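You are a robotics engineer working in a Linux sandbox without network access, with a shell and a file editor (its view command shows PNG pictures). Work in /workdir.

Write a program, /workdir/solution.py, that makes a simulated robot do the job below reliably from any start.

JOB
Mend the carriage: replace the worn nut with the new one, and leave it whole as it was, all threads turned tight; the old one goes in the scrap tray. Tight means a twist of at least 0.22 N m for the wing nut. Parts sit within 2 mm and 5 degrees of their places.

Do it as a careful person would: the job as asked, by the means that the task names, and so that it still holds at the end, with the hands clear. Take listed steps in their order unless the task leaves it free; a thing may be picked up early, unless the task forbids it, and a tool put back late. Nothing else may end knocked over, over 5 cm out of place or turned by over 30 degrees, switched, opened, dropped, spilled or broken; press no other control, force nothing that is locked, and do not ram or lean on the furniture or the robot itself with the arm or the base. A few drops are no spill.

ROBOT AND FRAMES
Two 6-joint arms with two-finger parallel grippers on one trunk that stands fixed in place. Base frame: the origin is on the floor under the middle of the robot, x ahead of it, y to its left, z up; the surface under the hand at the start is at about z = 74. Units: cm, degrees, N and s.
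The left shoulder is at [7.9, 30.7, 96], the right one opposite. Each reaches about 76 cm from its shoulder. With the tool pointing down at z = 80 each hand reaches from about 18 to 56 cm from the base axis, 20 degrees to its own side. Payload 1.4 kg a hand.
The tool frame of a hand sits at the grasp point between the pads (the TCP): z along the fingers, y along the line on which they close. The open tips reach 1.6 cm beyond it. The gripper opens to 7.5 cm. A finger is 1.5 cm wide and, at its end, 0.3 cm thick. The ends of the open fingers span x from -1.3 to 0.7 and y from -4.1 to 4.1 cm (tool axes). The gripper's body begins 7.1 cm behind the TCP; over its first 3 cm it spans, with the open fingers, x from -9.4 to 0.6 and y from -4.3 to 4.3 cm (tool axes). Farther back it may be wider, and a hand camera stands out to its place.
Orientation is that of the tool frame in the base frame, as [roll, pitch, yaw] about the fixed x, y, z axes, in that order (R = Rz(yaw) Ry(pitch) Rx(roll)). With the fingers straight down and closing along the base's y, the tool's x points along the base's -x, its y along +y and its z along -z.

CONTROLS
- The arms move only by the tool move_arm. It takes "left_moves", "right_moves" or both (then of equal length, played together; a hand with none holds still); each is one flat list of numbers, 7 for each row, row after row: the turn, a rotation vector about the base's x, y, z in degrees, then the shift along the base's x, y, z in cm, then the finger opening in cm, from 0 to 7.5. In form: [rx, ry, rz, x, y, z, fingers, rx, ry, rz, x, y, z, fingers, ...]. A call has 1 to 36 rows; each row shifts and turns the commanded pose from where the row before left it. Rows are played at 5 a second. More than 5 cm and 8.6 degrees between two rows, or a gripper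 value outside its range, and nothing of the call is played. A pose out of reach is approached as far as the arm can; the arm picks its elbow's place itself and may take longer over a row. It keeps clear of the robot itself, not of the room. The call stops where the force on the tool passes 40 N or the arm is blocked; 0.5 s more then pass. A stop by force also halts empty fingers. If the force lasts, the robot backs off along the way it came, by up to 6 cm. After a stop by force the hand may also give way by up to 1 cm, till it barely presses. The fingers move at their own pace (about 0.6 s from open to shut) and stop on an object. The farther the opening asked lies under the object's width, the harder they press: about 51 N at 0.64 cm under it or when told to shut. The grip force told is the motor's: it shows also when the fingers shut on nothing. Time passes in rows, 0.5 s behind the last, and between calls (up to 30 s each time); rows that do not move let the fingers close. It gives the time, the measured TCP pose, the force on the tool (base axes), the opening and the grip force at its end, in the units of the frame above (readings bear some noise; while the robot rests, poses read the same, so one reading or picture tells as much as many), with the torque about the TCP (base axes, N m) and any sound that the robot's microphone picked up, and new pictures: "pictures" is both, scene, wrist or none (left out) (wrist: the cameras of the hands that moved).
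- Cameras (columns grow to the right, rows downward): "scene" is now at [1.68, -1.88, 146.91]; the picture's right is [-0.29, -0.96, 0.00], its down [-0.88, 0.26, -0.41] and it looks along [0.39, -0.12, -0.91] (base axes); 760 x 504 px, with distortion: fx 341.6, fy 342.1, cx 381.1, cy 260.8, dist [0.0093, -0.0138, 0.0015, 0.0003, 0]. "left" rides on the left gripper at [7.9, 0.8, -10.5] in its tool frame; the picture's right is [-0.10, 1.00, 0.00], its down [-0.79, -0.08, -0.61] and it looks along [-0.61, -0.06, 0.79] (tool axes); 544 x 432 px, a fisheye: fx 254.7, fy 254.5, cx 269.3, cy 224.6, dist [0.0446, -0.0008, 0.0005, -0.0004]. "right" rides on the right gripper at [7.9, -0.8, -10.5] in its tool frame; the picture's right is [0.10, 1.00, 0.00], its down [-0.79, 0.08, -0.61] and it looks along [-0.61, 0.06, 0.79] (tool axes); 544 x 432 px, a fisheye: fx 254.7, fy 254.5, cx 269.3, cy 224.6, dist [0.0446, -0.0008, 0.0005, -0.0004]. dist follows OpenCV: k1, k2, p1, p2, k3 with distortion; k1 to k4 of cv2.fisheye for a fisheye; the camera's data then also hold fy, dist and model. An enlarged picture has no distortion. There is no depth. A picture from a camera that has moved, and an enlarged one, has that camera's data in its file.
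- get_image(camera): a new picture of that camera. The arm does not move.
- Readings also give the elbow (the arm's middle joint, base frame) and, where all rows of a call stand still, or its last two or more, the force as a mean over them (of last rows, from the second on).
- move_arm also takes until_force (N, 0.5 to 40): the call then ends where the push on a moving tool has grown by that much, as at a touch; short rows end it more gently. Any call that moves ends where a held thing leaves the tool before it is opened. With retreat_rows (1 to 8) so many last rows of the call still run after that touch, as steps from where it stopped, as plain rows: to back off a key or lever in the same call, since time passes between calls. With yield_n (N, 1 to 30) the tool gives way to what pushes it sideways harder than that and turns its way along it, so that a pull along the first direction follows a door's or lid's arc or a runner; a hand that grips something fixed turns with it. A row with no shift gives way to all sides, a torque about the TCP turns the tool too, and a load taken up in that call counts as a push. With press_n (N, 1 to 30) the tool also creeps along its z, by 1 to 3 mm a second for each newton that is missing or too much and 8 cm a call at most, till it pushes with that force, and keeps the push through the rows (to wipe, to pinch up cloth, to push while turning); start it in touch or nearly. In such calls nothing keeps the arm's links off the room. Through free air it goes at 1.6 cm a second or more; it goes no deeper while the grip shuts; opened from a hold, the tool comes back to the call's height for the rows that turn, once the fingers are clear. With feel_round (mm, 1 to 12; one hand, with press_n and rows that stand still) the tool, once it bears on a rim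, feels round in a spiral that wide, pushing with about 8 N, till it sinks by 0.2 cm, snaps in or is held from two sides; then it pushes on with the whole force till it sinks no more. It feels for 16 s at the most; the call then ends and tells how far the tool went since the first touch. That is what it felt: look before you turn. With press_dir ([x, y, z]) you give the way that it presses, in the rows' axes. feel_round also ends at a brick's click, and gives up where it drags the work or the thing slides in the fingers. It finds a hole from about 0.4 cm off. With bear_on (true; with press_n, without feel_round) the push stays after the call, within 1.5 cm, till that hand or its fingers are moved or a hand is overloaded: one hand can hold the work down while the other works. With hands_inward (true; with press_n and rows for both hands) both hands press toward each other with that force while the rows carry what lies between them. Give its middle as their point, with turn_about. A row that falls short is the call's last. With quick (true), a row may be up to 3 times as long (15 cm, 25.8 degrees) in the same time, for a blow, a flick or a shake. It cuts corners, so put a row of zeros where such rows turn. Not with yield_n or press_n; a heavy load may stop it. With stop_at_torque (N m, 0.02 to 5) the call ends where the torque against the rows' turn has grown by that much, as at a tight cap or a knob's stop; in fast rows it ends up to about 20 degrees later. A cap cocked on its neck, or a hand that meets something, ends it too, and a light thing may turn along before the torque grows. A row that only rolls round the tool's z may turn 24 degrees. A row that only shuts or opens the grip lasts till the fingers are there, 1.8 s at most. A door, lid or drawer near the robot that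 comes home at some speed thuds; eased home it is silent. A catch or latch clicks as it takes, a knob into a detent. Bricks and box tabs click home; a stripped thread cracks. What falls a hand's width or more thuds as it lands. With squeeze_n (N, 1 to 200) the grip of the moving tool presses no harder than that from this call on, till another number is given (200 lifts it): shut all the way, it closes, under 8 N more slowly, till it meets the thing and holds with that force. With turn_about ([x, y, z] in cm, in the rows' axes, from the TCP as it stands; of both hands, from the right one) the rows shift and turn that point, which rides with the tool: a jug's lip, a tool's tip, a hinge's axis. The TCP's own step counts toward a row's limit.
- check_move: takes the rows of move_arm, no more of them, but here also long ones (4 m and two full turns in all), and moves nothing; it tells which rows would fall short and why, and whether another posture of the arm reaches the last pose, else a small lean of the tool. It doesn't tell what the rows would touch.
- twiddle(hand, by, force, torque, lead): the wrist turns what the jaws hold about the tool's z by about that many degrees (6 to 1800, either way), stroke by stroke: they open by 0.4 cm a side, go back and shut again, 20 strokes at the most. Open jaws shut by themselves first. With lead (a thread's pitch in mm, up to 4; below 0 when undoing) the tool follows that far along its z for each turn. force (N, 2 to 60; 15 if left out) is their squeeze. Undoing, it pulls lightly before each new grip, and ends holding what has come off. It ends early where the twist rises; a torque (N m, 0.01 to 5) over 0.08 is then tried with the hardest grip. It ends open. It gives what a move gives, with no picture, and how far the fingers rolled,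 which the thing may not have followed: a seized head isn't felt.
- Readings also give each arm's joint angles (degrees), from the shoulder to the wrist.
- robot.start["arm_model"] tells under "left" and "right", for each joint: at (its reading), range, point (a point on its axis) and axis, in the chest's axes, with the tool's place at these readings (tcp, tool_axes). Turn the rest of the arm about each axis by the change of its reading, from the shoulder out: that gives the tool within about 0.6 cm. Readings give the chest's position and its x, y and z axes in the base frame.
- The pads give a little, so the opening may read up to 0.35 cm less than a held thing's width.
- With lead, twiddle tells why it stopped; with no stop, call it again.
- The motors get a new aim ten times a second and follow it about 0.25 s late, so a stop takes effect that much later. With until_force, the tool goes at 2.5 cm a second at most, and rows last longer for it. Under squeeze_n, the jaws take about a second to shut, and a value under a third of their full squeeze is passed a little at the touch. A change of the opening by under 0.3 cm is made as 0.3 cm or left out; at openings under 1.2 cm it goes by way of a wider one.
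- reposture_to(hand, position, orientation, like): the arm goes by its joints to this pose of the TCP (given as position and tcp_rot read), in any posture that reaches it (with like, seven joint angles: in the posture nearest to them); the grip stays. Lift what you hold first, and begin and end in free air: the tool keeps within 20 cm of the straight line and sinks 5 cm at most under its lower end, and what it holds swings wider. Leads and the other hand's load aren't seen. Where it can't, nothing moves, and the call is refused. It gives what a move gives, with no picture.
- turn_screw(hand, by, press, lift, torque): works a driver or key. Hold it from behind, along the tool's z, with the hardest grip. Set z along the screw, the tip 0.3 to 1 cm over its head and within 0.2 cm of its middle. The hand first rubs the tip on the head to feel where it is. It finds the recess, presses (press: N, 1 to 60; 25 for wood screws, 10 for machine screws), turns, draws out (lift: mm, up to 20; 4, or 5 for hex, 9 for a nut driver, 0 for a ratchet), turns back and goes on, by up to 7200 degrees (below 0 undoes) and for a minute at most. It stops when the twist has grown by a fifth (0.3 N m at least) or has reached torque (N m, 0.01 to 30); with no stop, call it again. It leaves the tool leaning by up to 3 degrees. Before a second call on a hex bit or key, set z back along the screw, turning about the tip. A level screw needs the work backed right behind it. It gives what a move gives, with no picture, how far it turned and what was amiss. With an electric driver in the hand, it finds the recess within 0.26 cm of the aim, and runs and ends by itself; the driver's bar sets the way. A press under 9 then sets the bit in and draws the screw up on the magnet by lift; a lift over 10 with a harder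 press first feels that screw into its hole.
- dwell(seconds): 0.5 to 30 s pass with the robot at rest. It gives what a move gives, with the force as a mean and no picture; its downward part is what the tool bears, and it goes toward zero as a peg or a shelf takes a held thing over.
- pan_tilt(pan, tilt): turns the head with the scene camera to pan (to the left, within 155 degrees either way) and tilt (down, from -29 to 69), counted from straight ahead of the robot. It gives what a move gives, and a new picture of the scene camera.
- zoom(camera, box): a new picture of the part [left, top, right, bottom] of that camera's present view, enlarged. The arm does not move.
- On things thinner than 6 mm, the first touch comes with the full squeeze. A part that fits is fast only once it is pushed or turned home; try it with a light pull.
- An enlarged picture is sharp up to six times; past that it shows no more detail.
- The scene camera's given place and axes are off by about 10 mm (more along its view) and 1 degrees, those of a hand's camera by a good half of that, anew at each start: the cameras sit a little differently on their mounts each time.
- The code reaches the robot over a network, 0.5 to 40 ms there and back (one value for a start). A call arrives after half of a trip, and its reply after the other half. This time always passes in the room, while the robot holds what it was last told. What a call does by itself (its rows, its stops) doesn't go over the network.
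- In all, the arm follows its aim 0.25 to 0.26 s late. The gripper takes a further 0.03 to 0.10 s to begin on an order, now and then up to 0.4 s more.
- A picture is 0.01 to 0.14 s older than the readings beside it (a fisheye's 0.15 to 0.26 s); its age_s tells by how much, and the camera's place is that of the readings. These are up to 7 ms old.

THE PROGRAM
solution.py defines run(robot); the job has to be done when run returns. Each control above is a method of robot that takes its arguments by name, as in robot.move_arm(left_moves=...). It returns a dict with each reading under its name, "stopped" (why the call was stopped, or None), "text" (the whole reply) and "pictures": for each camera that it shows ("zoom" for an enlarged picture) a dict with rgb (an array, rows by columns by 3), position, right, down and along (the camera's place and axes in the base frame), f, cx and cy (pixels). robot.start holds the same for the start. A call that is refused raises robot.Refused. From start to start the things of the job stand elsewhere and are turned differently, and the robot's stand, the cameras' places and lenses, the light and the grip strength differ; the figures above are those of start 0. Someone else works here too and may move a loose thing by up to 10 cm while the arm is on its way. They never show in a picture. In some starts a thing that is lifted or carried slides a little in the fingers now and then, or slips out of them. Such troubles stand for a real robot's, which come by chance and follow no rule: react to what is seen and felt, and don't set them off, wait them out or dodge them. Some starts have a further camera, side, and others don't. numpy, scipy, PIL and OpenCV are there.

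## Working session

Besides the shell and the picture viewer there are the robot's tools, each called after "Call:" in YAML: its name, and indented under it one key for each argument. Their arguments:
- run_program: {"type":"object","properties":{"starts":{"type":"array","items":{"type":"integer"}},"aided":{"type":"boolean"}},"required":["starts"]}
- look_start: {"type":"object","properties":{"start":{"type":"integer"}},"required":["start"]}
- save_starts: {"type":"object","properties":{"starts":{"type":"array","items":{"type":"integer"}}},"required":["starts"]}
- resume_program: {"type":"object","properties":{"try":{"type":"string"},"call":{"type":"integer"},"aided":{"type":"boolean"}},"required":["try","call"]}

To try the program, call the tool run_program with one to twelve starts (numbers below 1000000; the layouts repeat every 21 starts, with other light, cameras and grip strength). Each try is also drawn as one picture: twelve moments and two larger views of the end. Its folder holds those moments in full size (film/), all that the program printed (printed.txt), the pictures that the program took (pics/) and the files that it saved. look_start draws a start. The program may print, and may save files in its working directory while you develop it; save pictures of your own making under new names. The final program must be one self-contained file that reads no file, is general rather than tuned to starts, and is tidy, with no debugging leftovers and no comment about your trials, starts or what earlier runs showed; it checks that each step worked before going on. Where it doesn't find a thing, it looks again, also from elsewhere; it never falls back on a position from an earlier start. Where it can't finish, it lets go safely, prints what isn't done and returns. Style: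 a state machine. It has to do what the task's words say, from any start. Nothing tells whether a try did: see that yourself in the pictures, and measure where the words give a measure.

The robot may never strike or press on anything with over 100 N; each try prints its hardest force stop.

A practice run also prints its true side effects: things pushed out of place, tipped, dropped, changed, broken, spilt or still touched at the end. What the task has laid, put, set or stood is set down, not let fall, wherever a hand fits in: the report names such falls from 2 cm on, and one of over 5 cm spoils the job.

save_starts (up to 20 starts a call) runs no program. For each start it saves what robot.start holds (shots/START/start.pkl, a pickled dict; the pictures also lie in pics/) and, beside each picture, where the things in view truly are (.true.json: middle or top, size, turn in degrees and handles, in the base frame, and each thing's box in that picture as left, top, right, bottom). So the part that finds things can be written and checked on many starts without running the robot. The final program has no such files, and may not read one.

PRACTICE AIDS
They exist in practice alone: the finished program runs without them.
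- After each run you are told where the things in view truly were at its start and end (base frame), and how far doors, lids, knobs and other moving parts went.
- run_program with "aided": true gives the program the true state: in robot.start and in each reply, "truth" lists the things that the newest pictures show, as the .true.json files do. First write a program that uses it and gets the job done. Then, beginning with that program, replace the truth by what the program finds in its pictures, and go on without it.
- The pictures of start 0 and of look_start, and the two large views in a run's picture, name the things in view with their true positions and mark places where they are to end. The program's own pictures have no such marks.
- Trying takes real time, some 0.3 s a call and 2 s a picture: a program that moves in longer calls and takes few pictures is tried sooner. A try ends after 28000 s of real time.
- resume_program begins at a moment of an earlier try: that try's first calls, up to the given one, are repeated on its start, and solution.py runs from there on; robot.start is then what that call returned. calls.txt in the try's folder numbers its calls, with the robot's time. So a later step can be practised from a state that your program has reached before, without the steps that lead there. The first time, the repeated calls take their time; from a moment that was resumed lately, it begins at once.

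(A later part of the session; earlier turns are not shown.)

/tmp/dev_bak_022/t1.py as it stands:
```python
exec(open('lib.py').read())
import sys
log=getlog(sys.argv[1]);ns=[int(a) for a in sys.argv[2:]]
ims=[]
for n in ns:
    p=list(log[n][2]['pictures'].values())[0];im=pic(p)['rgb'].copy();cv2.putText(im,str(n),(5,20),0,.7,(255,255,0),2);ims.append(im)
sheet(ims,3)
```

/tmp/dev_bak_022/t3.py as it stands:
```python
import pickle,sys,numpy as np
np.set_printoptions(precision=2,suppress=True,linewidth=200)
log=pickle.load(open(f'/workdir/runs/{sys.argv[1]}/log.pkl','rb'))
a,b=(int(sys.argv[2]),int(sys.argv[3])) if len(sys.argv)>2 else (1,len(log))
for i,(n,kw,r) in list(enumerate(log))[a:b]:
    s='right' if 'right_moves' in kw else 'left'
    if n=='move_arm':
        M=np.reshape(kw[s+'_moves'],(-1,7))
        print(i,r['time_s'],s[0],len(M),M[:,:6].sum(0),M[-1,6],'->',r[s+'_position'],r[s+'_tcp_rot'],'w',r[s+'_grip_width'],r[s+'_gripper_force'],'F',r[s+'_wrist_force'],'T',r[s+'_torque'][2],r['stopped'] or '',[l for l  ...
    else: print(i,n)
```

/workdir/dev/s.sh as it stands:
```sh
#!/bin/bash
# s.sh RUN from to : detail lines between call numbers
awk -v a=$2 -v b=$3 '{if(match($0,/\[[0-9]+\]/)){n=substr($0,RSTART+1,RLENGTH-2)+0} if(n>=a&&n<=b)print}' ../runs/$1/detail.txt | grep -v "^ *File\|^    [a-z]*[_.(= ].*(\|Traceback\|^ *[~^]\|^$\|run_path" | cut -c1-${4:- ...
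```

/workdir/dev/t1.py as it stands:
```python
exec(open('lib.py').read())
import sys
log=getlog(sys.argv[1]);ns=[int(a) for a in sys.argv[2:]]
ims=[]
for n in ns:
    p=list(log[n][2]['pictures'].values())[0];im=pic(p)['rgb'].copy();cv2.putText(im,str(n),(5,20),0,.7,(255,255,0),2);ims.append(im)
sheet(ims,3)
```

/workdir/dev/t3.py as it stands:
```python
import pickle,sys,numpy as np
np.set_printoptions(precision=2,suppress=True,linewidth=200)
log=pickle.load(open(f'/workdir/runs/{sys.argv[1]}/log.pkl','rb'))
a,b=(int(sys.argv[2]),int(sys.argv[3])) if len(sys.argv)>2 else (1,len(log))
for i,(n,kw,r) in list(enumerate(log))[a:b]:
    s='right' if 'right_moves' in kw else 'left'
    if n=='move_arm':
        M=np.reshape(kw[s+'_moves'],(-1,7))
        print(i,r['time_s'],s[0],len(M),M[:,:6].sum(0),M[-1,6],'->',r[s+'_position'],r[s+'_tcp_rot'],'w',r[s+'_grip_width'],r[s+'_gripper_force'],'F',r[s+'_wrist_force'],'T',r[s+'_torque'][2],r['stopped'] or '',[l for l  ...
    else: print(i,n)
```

View /workdir/pics/m.png

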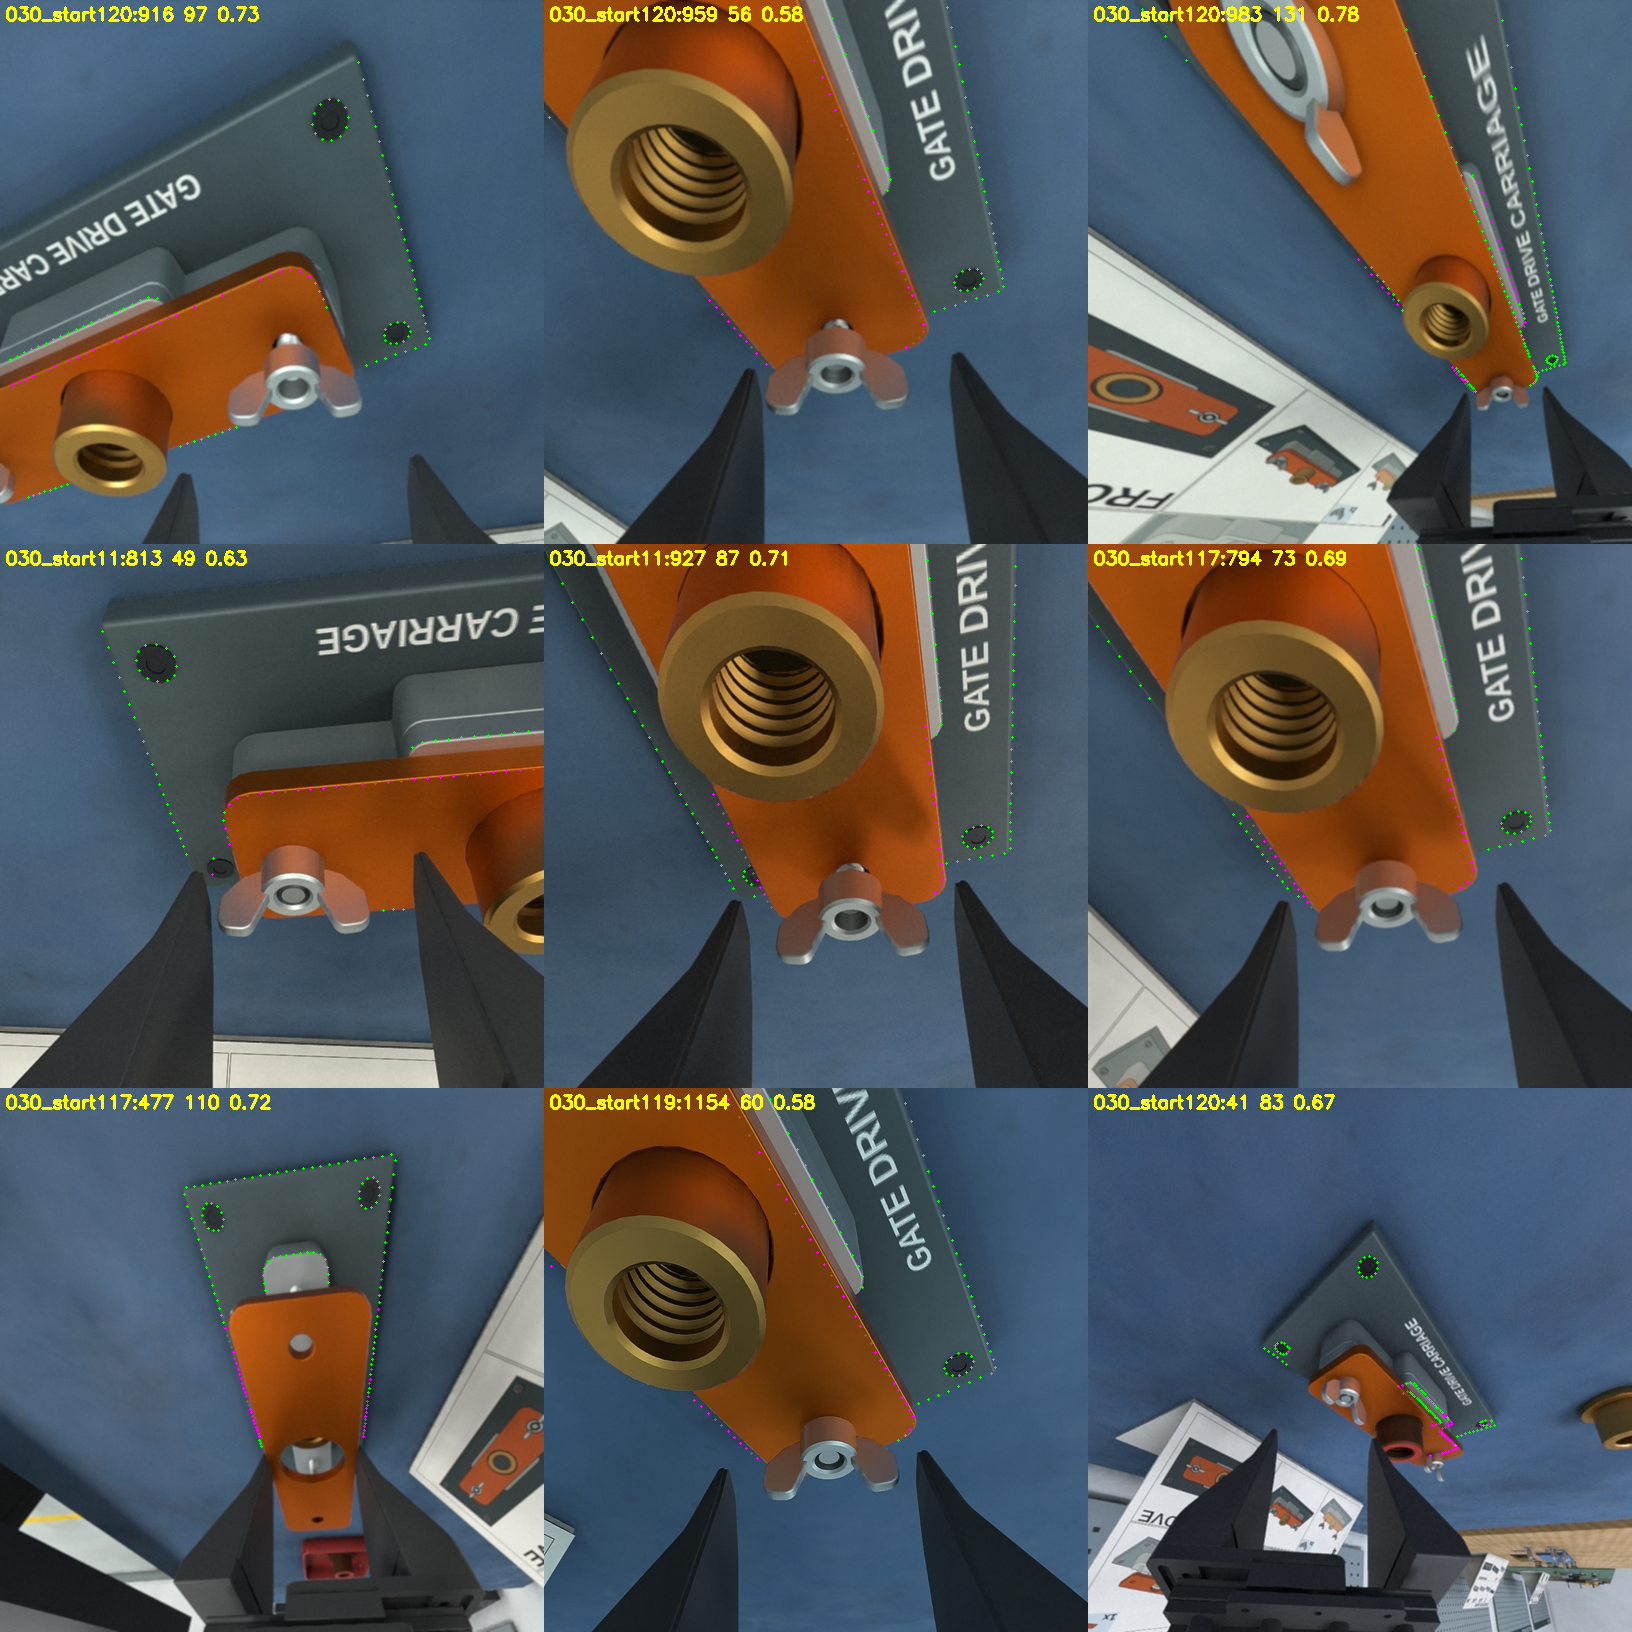

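```bash
cd /workdir/dev && ./s.sh 030_start120 880 1010 | grep -v "^   #" | head -70; grep -h "keeper plate" ../runs/030_start{11,117,119,120,110}/detail.txt | grep -v "held\|INSERT\|PLAN" | cut -c1-120
```

```text
  [885] l wing nut 71 0.92 [0.29 6.29 7.65] h159.7 t1.0 held, slid [ 0.28  0.17 -0.8  -0.01  0.01 -0.02] [([53.7, 13.3, 82.8], -109.0, 0)]
  [885] INSERT wing nut [ 0.52  0.81 -1.23 -0.31  0.01  2.85] lag [-0.28 -0.    0.24] F [-0.3, -0.4, -0.2] [([53.7, 13.3, 82.8], -109.0, 0)]
  [889] l wing nut 72 0.94 [-0.03  6.47  6.57] h161.5 t0.2 held, slid [-0.17  0.01  0.36 -0.01 -0.   -0.01] [([53.4, 13.5, 81.7], -108.0, 1)]
  [889] INSERT wing nut [ 0.02 -0.17  0.57  0.05 -0.05  1.77] lag [-0.27  0.07  0.18] F [-1.5, 0.7, -0.5] [([53.4, 13.5, 81.7], -108.0, 1)]
  [893] l wing nut 75 0.97 [-0.02  6.47  6.55] h161.4 t0.2 held, slid [ 0.01 -0.02 -0.04 -0.    0.   -0.  ] [([53.4, 13.5, 81.7], -108.0, 1)]
  [893] INSERT wing nut [ 0.02 -0.21  0.46  0.04 -0.06  1.75] lag [-0.28  0.12  0.3 ] F [-0.4, 0.1, 0.1] [([53.4, 13.5, 81.7], -108.0, 1)]
  [904] l wing nut 75 0.97 [0.08 6.38 5.51] h161.7 t0.5 held, slid [-0.03 -0.07  0.53  0.02  0.    0.02] [([53.5, 13.4, 80.6], -108.0, 0)]
  [904] INSERT wing nut [ 0.13  0.52  0.74 -0.08 -0.    0.71] lag [-0.01 -0.19  0.87] F [2.4, -0.5, 2.6] [([53.5, 13.4, 80.6], -108.0, 0)]
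STATE put_on_wing_nuts call 908 t 1173.7 cpu 44
WINDOW left 18 -112.5 67.5
  [915] l keeper plate 92 1.00 [ 0.03 -0.11  3.97] h0.0 t0.3  [([53.4, 6.9, 78.4], -90.0, 0)]
  [916] l carriage 97 0.73 off [ 0.42  0.27  0.21  0.15 -0.   -0.17]
  [917] l wing nut 98 0.99 [0.02 6.39 5.61] h161.9 t0.1  [([53.5, 13.4, 80.6], -108.0, 0)]
  [920] l carriage 85 0.70 off [ 0.15  0.25  0.2   0.18  0.01 -0.1 ]
  [921] l wing nut 97 0.94 [0.03 6.39 5.61] h161.9 t0.3  [([53.5, 13.4, 80.6], -108.0, 0)]
    grip yaw -22 tips w 3.74 h 0.809 lag [-0.04  0.    0.43] t 1184.9
    twists -112 3.72 3
  [927] l carriage 54 0.70 off [ 0.05  0.31 -0.23 -0.   -0.27  0.01]
  [928] l wing nut 102 0.94 [0.04 6.32 5.54] h72.7 t0.9  [([53.5, 13.4, 80.6], 163.0, 0)]
    grip yaw 69 tips w 3.72 h 0.739 lag [0.   0.   0.26] t 1196.7
    twists -112 3.72 9
  [935] l wing nut 96 0.93 [0.07 6.32 5.46] h71.0 t0.9  [([53.5, 13.4, 80.5], -18.0, 0)]
    grip yaw 68 tips w 3.72 h 0.662 lag [-0.06  0.    0.29] t 1211.8
    twists -112 3.72 5
  [943] l carriage 58 0.60 off [ 0.09  0.23 -0.15  0.01 -0.35  0.1 ]
  [944] l carriage 101 0.91 off [ 0.38  0.44 -0.16 -0.01 -0.23 -0.13]
  [944] l wing nut 101 0.93 [0.05 6.33 5.42] h71.8 t0.9  [([53.5, 13.4, 80.5], 162.0, 0)]
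    grip yaw 68 tips w 3.72 h 0.617 lag [0.   0.   0.35] t 1227.2
    twists -112 3.72 5
  [952] l wing nut 95 0.93 [0.08 6.31 5.31] h71.1 t1.4  [([53.5, 13.4, 80.4], -19.0, 0)]
    grip yaw 68 tips w 3.72 h 0.509 lag [0.   0.   0.27] t 1241.1
    twists -112 3.72 5
  [959] l carriage 56 0.58 off [ 0.29  0.67 -0.16 -0.01 -0.25  0.03]
  [960] l wing nut 100 0.94 [0.05 6.33 5.3 ] h70.6 t1.1  [([53.5, 13.4, 80.4], 161.0, 0)]
    grip yaw 67 tips w 3.72 h 0.505 lag [-0.16  0.    0.33] t 1255.2
    twists -112 3.72 11
  [967] l wing nut 100 0.93 [0.08 6.31 5.19] h71.5 t1.5  [([53.5, 13.4, 80.3], -19.0, 0)]
    grip yaw 68 tips w 3.72 h 0.389 lag [-0.05  0.    0.23] t 1268.8
    twists -112 3.72 9
  [974] l carriage 55 0.59 off [ 0.19  0.5  -0.09 -0.02 -0.28  0.06]
  [975] l wing nut 100 0.93 [0.05 6.33 5.18] h70.9 t1.0  [([53.5, 13.4, 80.2], 161.0, 0)]
    grip yaw 67 tips w 3.72 h 0.379 lag [-0.13  0.    0.22] t 1282.8
    twists -112 3.69 -2
  [982] l carriage 64 0.67 off [ 0.09  0.3  -0.18 -0.02 -0.35  0.16]
  [983] l carriage 131 0.78 off [ 0.47 -0.81 -0.23 -0.03 -0.1  -0.1 ]
  [983] l wing nut 100 0.97 [0.08 6.34 5.09] h71.2 t1.1  [([53.5, 13.4, 80.2], -19.0, 0)]
    grip yaw 68 tips w 3.72 h 0.285 lag [0.   0.   0.24] t 1298.2
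    twists -112 3.69 10
  [991] l carriage 59 0.61 off [ 0.04  0.49 -0.1  -0.02 -0.32  0.17]
  [992] l wing nut 91 0.89 [0.06 6.31 5.03] h70.4 t1.4  [([53.5, 13.4, 80.1], 161.0, 0)]
    grip yaw 67 tips w 3.72 h 0.233 lag [0.  0.  0.4] t 1311.8
    twists -112 3.72 6
  [999] l wing nut 100 0.92 [0.08 6.3  4.94] h72.2 t1.5  [([53.5, 13.4, 80.0], -18.0, 0)]
    grip yaw 69 tips w 3.69 h 0.142 lag [0.   0.   0.19] t 1325.4
    twists -112 3.69 4
  [1006] l carriage 79 0.79 off [ 0.08 -0.51 -0.16 -0.02 -0.03 -0.06]
  [1007] l wing nut 99 0.96 [0.04 6.34 4.93] h70.9 t1.0  [([53.5, 13.4, 80.0], 161.0, 0)]
    grip yaw 67 tips w 3.69 h 0.125 lag [0.   0.   0.22] t 1340.7
    twists -112 3.69 0
  [58] l keeper plate 98 0.93 [0.02 0.03 4.01] h-0.2 t0.3  [([53.5, 17.0, 78.4], -90.0, 0)]
  [200] l keeper plate 109 1.00 [ 0.04 -0.01  4.02] h-0.0 t0.2  [([53.5, 17.0, 78.4], -90.0, 0)]
  [318] l keeper plate 131 0.98 [-0.01 -0.04  3.98] h-0.0 t0.2  [([53.5, 17.0, 78.4], -90.0, 0)]
  [322] l keeper plate 123 0.96 [-0.   -0.05  3.98] h-0.0 t0.2  [([53.5, 17.0, 78.4], -90.0, 0)]
  [330] l keeper plate 108 0.97 [-0.01 -0.04  3.96] h-0.0 t0.1  [([53.5, 17.0, 78.4], -90.0, 0)]
  [363] l keeper plate 135 0.99 [-18.71  -9.91  -0.  ] h0.0 t0.3  [([34.8, 7.1, 74.4], -90.0, 0)]
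  [519] l keeper plate 136 1.00 [-18.74  -9.9    0.02] h0.1 t0.2  [([34.8, 7.1, 74.4], -90.0, 0)]
  [522] l keeper plate 121 0.99 [-18.74  -9.96  -0.05] h0.1 t0.2  [([34.8, 7.1, 74.4], -90.0, 0)]
  [569] l keeper plate 130 0.98 [0.04 0.   3.98] h0.1 t0.3  [([53.5, 17.1, 78.4], -90.0, 0)]
  [626] l keeper plate 107 1.00 [0.05 0.03 4.  ] h-0.0 t0.2  [([53.5, 17.1, 78.4], -90.0, 0)]
  [897] l keeper plate 83 1.00 [0.   0.03 4.01] h-0.1 t0.3  [([53.4, 17.1, 78.4], -90.0, 0)]
  [44] l keeper plate 94 0.90 [0.03 0.04 4.01] h-0.3 t0.4  [([48.5, 12.0, 78.4], -90.0, 0)]
  [169] l keeper plate 109 1.00 [ 0.08 -0.01  4.01] h0.0 t0.1  [([48.5, 12.0, 78.4], -90.0, 0)]
  [304] l keeper plate 131 0.98 [ 0.01 -0.04  3.96] h-0.1 t0.3  [([48.5, 12.0, 78.4], -90.0, 0)]
  [308] l keeper plate 124 0.96 [ 0.01 -0.04  3.97] h-0.0 t0.2  [([48.5, 12.0, 78.4], -90.0, 0)]
  [338] l keeper plate 135 0.99 [-11.08   0.23   0.05] h0.1 t0.2  [([37.4, 12.2, 74.4], -90.0, 0)]
  [458] l keeper plate 136 1.00 [-11.07   0.22   0.05] h0.2 t0.2  [([37.4, 12.2, 74.4], -90.0, 0)]
  [462] l keeper plate 135 0.99 [-11.07   0.2    0.04] h0.3 t0.2  [([37.4, 12.2, 74.4], -90.0, 0)]
  [509] l keeper plate 128 0.97 [ 0.04 -0.    3.97] h-0.0 t0.3  [([48.5, 12.1, 78.4], -90.0, 0)]
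  [569] l keeper plate 101 0.96 [0.07 0.04 4.  ] h-0.1 t0.2  [([48.5, 12.1, 78.4], -90.0, 0)]
  [736] l keeper plate 81 1.00 [ 0.13 -0.    3.99] h-0.1 t0.4  [([48.5, 12.1, 78.4], -90.0, 0)]
  [41] r keeper plate 96 1.00 [0.01 0.03 4.03] h-0.0 t0.2  [([48.5, 2.0, 78.4], -90.0, 0)]
  [159] l keeper plate 107 1.00 [0.04 0.   4.04] h0.1 t0.2  [([48.5, 2.0, 78.4], -90.0, 0)]
  [275] l keeper plate 130 0.98 [-0.01 -0.06  3.97] h-0.0 t0.2  [([48.5, 2.0, 78.4], -90.0, 0)]
  [279] l keeper plate 128 0.97 [-0.01 -0.06  3.98] h-0.0 t0.3  [([48.5, 2.0, 78.4], -90.0, 0)]
  [307] l keeper plate 135 0.99 [-18.33  -4.87   0.03] h0.0 t0.4  [([30.1, -2.8, 74.4], -90.0, 0)]
  [762] l keeper plate 135 0.99 [-18.38  -4.82   0.01] h-0.0 t0.3  [([30.1, -2.8, 74.4], -90.0, 0)]
  [765] l keeper plate 134 0.99 [-18.4   -4.86  -0.  ] h-0.0 t0.3  [([30.1, -2.8, 74.4], -90.0, 0)]
  [811] l keeper plate 128 0.97 [ 0.05 -0.01  3.97] h0.0 t0.3  [([48.6, 2.0, 78.4], -90.0, 0)]
  [866] r keeper plate 103 1.00 [0.07 0.05 4.  ] h0.1 t0.1  [([48.6, 2.0, 78.4], -90.0, 0)]
  [1073] l keeper plate 90 1.00 [0.06 0.04 4.02] h-0.0 t0.3  [([48.5, 2.0, 78.4], -90.0, 0)]
  [266] l keeper plate 104 1.00 [ 0.06 -0.02  4.02] h0.1 t0.1  [([53.5, 7.0, 78.4], -90.0, 0)]
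  [398] l keeper plate 129 0.97 [-0.   -0.07  3.95] h-0.1 t0.7  [([53.5, 7.0, 78.4], -90.0, 0)]
  [402] l keeper plate 113 0.95 [ 0.01 -0.07  3.98] h-0.0 t0.5  [([53.5, 7.0, 78.4], -90.0, 0)]
  [430] l keeper plate 134 0.99 [-12.04  -7.47   0.05] h0.0 t0.5  [([41.4, -0.4, 74.4], -90.0, 0)]
  [525] l keeper plate 133 0.98 [-12.1   -7.42   0.08] h-0.1 t0.4  [([41.4, -0.4, 74.4], -90.0, 0)]
  [529] l keeper plate 133 0.98 [-12.06  -7.43   0.06] h-0.1 t0.5  [([41.4, -0.4, 74.4], -90.0, 0)]
  [587] l keeper plate 126 0.95 [-0.04 -0.08  3.97] h-0.2 t0.4  [([53.5, 7.0, 78.4], -90.0, 0)]
  [649] r keeper plate 98 1.00 [-0.03 -0.01  4.01] h-0.1 t0.2  [([53.5, 7.0, 78.4], -90.0, 0)]
  [915] l keeper plate 92 1.00 [ 0.03 -0.11  3.97] h0.0 t0.3  [([53.4, 6.9, 78.4], -90.0, 0)]
  [43] r keeper plate 102 1.00 [-0.    0.01  4.09] h-0.1 t0.7  [([48.5, 2.0, 78.4], -90.0, 0)]
  [164] l keeper plate 108 1.00 [0.02 0.02 4.08] h0.1 t0.6  [([48.5, 2.0, 78.4], -90.0, 0)]
  [280] l keeper plate 129 0.97 [-0.01 -0.05  3.96] h0.0 t0.3  [([48.5, 2.0, 78.4], -90.0, 0)]
  [284] l keeper plate 122 0.97 [-0.01 -0.05  3.97] h0.0 t0.3  [([48.5, 2.0, 78.4], -90.0, 0)]
  [318] l keeper plate 135 0.99 [-11.11   0.36   0.  ] h0.1 t0.2  [([37.4, 2.4, 74.4], -90.0, 0)]
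  [431] l keeper plate 135 0.99 [-11.09   0.35  -0.02] h0.2 t0.2  [([37.4, 2.4, 74.4], -90.0, 0)]
  [435] l keeper plate 134 0.99 [-11.09   0.34  -0.01] h0.2 t0.2  [([37.4, 2.4, 74.4], -90.0, 0)]
  [485] l keeper plate 129 0.97 [ 0.01 -0.04  3.97] h-0.1 t0.3  [([48.5, 2.0, 78.4], -90.0, 0)]
  [540] r keeper plate 103 1.00 [0.05 0.02 4.  ] h0.0 t0.2  [([48.5, 2.0, 78.4], -90.0, 0)]
  [741] l keeper plate 95 1.00 [ 0.08 -0.    4.02] h0.0 t0.2  [([48.5, 2.0, 78.4], -90.0, 0)]
```

```bash
cd /workdir/dev && ./s.sh 030_start118 215 275 | cut -c1-200; echo ======; ./s.sh 030_start106 140 180 | cut -c1-200; grep -h WINDOW ../runs/030_*/detail.txt | awk '{print $5-$4}' | sort | uniq -c
```

```text
  [222] l wing nut 96 0.95 [0.03 6.39 5.13] h62.0 t1.0  [([48.5, 8.4, 80.3], -29.0, 0)]
    grip yaw -121 tips w 3.74 h 0.327 lag [0.   0.   0.61] t 358.7
  [228] l wing nut 100 0.98 [0.03 6.39 5.19] h61.2 t0.9  [([48.5, 8.4, 80.3], 151.0, 0)]
    grip yaw -121 tips w 3.74 h 0.387 lag [0.   0.   0.61] t 372.4
  [235] l wing nut 100 0.96 [0.03 6.38 5.25] h61.5 t0.9  [([48.5, 8.4, 80.4], -29.0, 0)]
    grip yaw -121 tips w 3.74 h 0.450 lag [0.   0.   0.47] t 386.7
  [242] l wing nut 101 0.98 [0.04 6.39 5.31] h60.9 t1.0  [([48.5, 8.4, 80.5], 151.0, 0)]
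    grip yaw -122 tips w 3.74 h 0.512 lag [0.   0.   0.68] t 401.2
  [249] l wing nut 99 0.98 [0.04 6.39 5.38] h61.9 t0.9  [([48.5, 8.4, 80.5], -29.0, 0)]
    grip yaw -121 tips w 3.74 h 0.577 lag [0.   0.05 0.66] t 415.6
    [253] tug 0.25 F [-1.5, 1.1, -6.5]
  [258] l wing nut 100 0.98 [0.03 6.39 5.44] h61.7 t1.0  [([48.5, 8.4, 80.6], 151.0, 0)]
    grip yaw -121 tips w 3.72 h 0.637 lag [0.   0.   0.75] t 434.1
   # 263 stopped in row 6 (left hand): the held thing left the tool; the commanded pose is now the measured one
take_off_wing_nuts: the left arm was stopped: stopped in row 6 (left hand): the held thing left the tool; the commanded pose is now the measured one
  TB send < follow < glide < lift < comes_off < undo < take_off_wing_nuts < run
  at call 263
recover: the wing nut slipped out of the fingers
  [269] l wing nut 29 0.30 [0.   6.39 5.23] h137.4 t0.1  [([48.3, 9.7, 80.2], -59.0, 53)]
  [269] l wing nut 29 0.31 [0.16 6.56 5.  ] h130.7 t0.2  [([48.3, 9.7, 80.2], -59.0, 53)]
  [271] l wing nut 9 0.56 [3.05 6.78 1.39] h110.9 t0.7  [([48.3, 9.7, 80.2], -59.0, 53)]
  [272] l wing nut 19 0.31 [0.36 1.89 5.2 ] h6.8 t2.6  [([48.3, 9.7, 80.2], -59.0, 53)]
======
    [143] tug 0.09 F [-2.5, -0.6, -6.3]
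  [148] r wing nut 104 0.95 [ 0.   -6.39  5.44] h110.4 t0.8  [([48.5, -14.4, 80.5], 21.0, 0)]
    grip yaw -67 tips w 3.71 h 0.635 lag [0.   0.   0.06] t 213.6
    [152] tug 0.10 F [-4.1, -0.9, -10.5]
  [157] r wing nut 104 0.95 [-0.   -6.4   5.51] h110.9 t0.6  [([48.5, -14.4, 80.6], -159.0, 0)]
    grip yaw -67 tips w 3.71 h 0.711 lag [0.   0.   0.19] t 229.2
    [160] tug 1.47 F [-4.6, -1.6, -1.1]
  [163] r wing nut 81 0.94 [-0.15 -6.53  7.14] h-68.5 t0.8 held, slid [-0.19  0.21  0.85  0.09 -0.01  0.02] [([48.3, -14.5, 82.2], 21.0, 1)]
  [167] r wing nut 78 0.92 [  0.16 -16.23   1.98] h-166.4 t0.2 held, slid [ 0.08 -0.25 -0.33 -0.03 -0.   -0.03] [([48.6, -24.1, 77.2], -76.0, 1)]
  [172] r wing nut 4 0.06 [  0.44 -16.34   0.21] h-166.3 t0.1 held, slid [-0.1   0.03 -0.01 -0.41 -0.01  0.63] [([48.2, -24.6, 78.2], 114.0, 127)]
  [173] r wing nut 6 0.10 [  0.57 -16.18   0.23] h-168.5 t20.5 held, slid [-2.09 20.52 -2.23 -0.58 -0.13  0.66] [([48.2, -24.6, 78.2], 114.0, 127)]
  [177] r wing nut 30 0.28 [  0.56 -15.98  -0.02] h-156.6 t0.6  [([48.1, -24.2, 75.1], 103.0, 180)]
  [178] r wing nut 34 0.32 [  0.58 -15.98  -0.06] h-157.1 t0.4  [([48.1, -24.2, 75.1], 103.0, 180)]
take_off_wing_nuts: the wing nut does not stand where it was put
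  TB set_down < set_aside < take_off_wing_nuts < run
  at call 178
      4 105
     36 180
      1 97.5
```

```bash
cd /workdir/dev && python3 t3.py 030_start106 158 176; python3 t3.py 030_start118 256 266; python3 t1.py 030_start106 163 167 172 173 177 178
```

```text
158 229.2 r 1 [0. 0. 0. 0. 0. 0.] 0.0 -> [48.48, -14.39, 81.66] [-177.8, 19.3, 111.7] w 3.71 27.0 F [-2.6, -1.1, 0.8] T 0.01  []
159 234.6 r 24 [  5.05   6.08 179.6    0.24  -0.75  -0.4 ] 0.0 -> [48.71, -14.81, 81.68] [178.3, 17.1, -69.5] w 3.71 27.3 F [3.9, 2.2, 2.1] T -0.01  []
160 236.3 r 6 [ 0.   -0.   -0.    0.02  0.01  2.3 ] 0.0 -> [48.44, -14.8, 83.16] [177.4, 17.0, -69.6] w 3.71 27.2 F [-4.6, -1.6, -1.1] T 0.03  []
161 237.6 r 1 [0. 0. 0. 0. 0. 0.] 0.0 -> [48.5, -14.88, 83.24] [177.4, 17.0, -69.7] w 3.67 49.8 F [-1.4, -0.5, -1.6] T -0.02  []
162 dwell
163 zoom
164 get_image
165 242.6 r 16 [ -3.1   -2.74 -98.17  -0.21  -9.45  -5.8 ] 0.0 -> [48.39, -24.27, 78.02] [-178.9, 15.6, -166.7] w 3.67 50.4 F [0.0, -0.4, 0.3] T 0.06  []
166 dwell
167 zoom
168 246.2 r 6 [-0.02  0.22  0.03 -0.14 -0.07 -1.68] 0.0 -> [48.33, -24.49, 76.37] [-178.5, 15.4, -166.9] w 2.69 50.9 F [-0.4, -0.7, 0.3] T 0.0  []
169 247.3 r 3 [ 0.24  0.07  0.26 -0.05  0.09 -0.4 ] 0.0 -> [48.21, -24.38, 75.86] [-178.5, 15.2, -166.8] w 2.69 51.4 F [-2.9, -0.7, 1.6] T -0.02  []
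170 248.4 r 3 [ 0.27 -0.05  0.2   0.02  0.03 -0.2 ] 0.0 -> [48.27, -24.47, 75.63] [-178.8, 15.3, -166.5] w 2.69 50.5 F [-1.0, 0.1, -0.5] T -0.01  []
171 dwell
172 zoom
173 zoom
174 250.8 r 1 [0. 0. 0. 0. 0. 0.] 5.4 -> [48.24, -24.42, 75.54] [-178.8, 15.2, -166.5] w 5.39 0.1 F [-1.5, 0.3, 0.2] T 0.03  []
175 252.9 r 8 [-0.   -0.    0.    0.02  0.    3.49] 5.4 -> [48.03, -24.39, 78.66] [-178.9, 14.9, -166.5] w 5.39 0.0 F [-0.4, 0.5, -0.7] T 0.01  []
256 428.7 l 14 [  -2.14   -5.42 -180.71    0.62    0.6     0.03] 5.4 -> [48.54, 8.76, 81.62] [178.5, 19.7, 59.6] w 5.43 0.0 F [-4.4, 1.9, -0.1] T 0.02  []
257 dwell
258 zoom
259 431.4 l 4 [ 0.05  0.09 -0.04  0.16 -0.16  0.2 ] 5.4 -> [48.88, 8.62, 81.77] [178.4, 19.7, 59.6] w 5.43 0.1 F [-1.6, 1.4, -0.6] T -0.02  []
260 432.7 l 4 [ 0.09  0.15 -0.06 -0.12 -0.06  0.08] 5.4 -> [48.71, 8.51, 81.89] [178.9, 19.8, 59.6] w 5.43 0.1 F [4.8, -2.0, -0.4] T -0.03  []
261 434.1 l 1 [0. 0. 0. 0. 0. 0.] 0.0 -> [48.79, 8.65, 81.6] [178.8, 19.8, 59.5] w 3.72 28.0 F [-2.4, 0.2, 0.5] T 0.04  []
262 439.4 l 24 [  1.92   5.23 180.82  -0.65  -0.34  -0.35] 0.0 -> [48.02, 8.12, 81.61] [180.0, 15.6, -119.3] w 3.74 29.1 F [-4.7, 2.9, -0.6] T -0.05  []
263 442.4 l 6 [-0.  -0.  -0.   0.  -0.   2.3] 0.0 -> [47.99, 8.23, 83.65] [179.4, 16.1, -119.4] w 0.0 38.7 F [0.4, -1.1, 0.5] T 0.02 stopped in row 6 (left hand): the held thing left the tool; the commanded pose is now the measured one []
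264 443.4 l 1 [0. 0. 0. 0. 0. 0.] 1.6 -> [47.99, 8.24, 83.64] [179.4, 16.1, -119.4] w 1.61 0.1 F [-0.2, -1.2, 0.3] T -0.03  []
265 445.5 l 8 [-0.  -0.  -0.   0.  -0.   3.5] 1.6 -> [47.79, 8.21, 86.7] [178.9, 16.1, -119.7] w 1.61 0.1 F [-5.4, 2.8, -1.2] T -0.06  []
```

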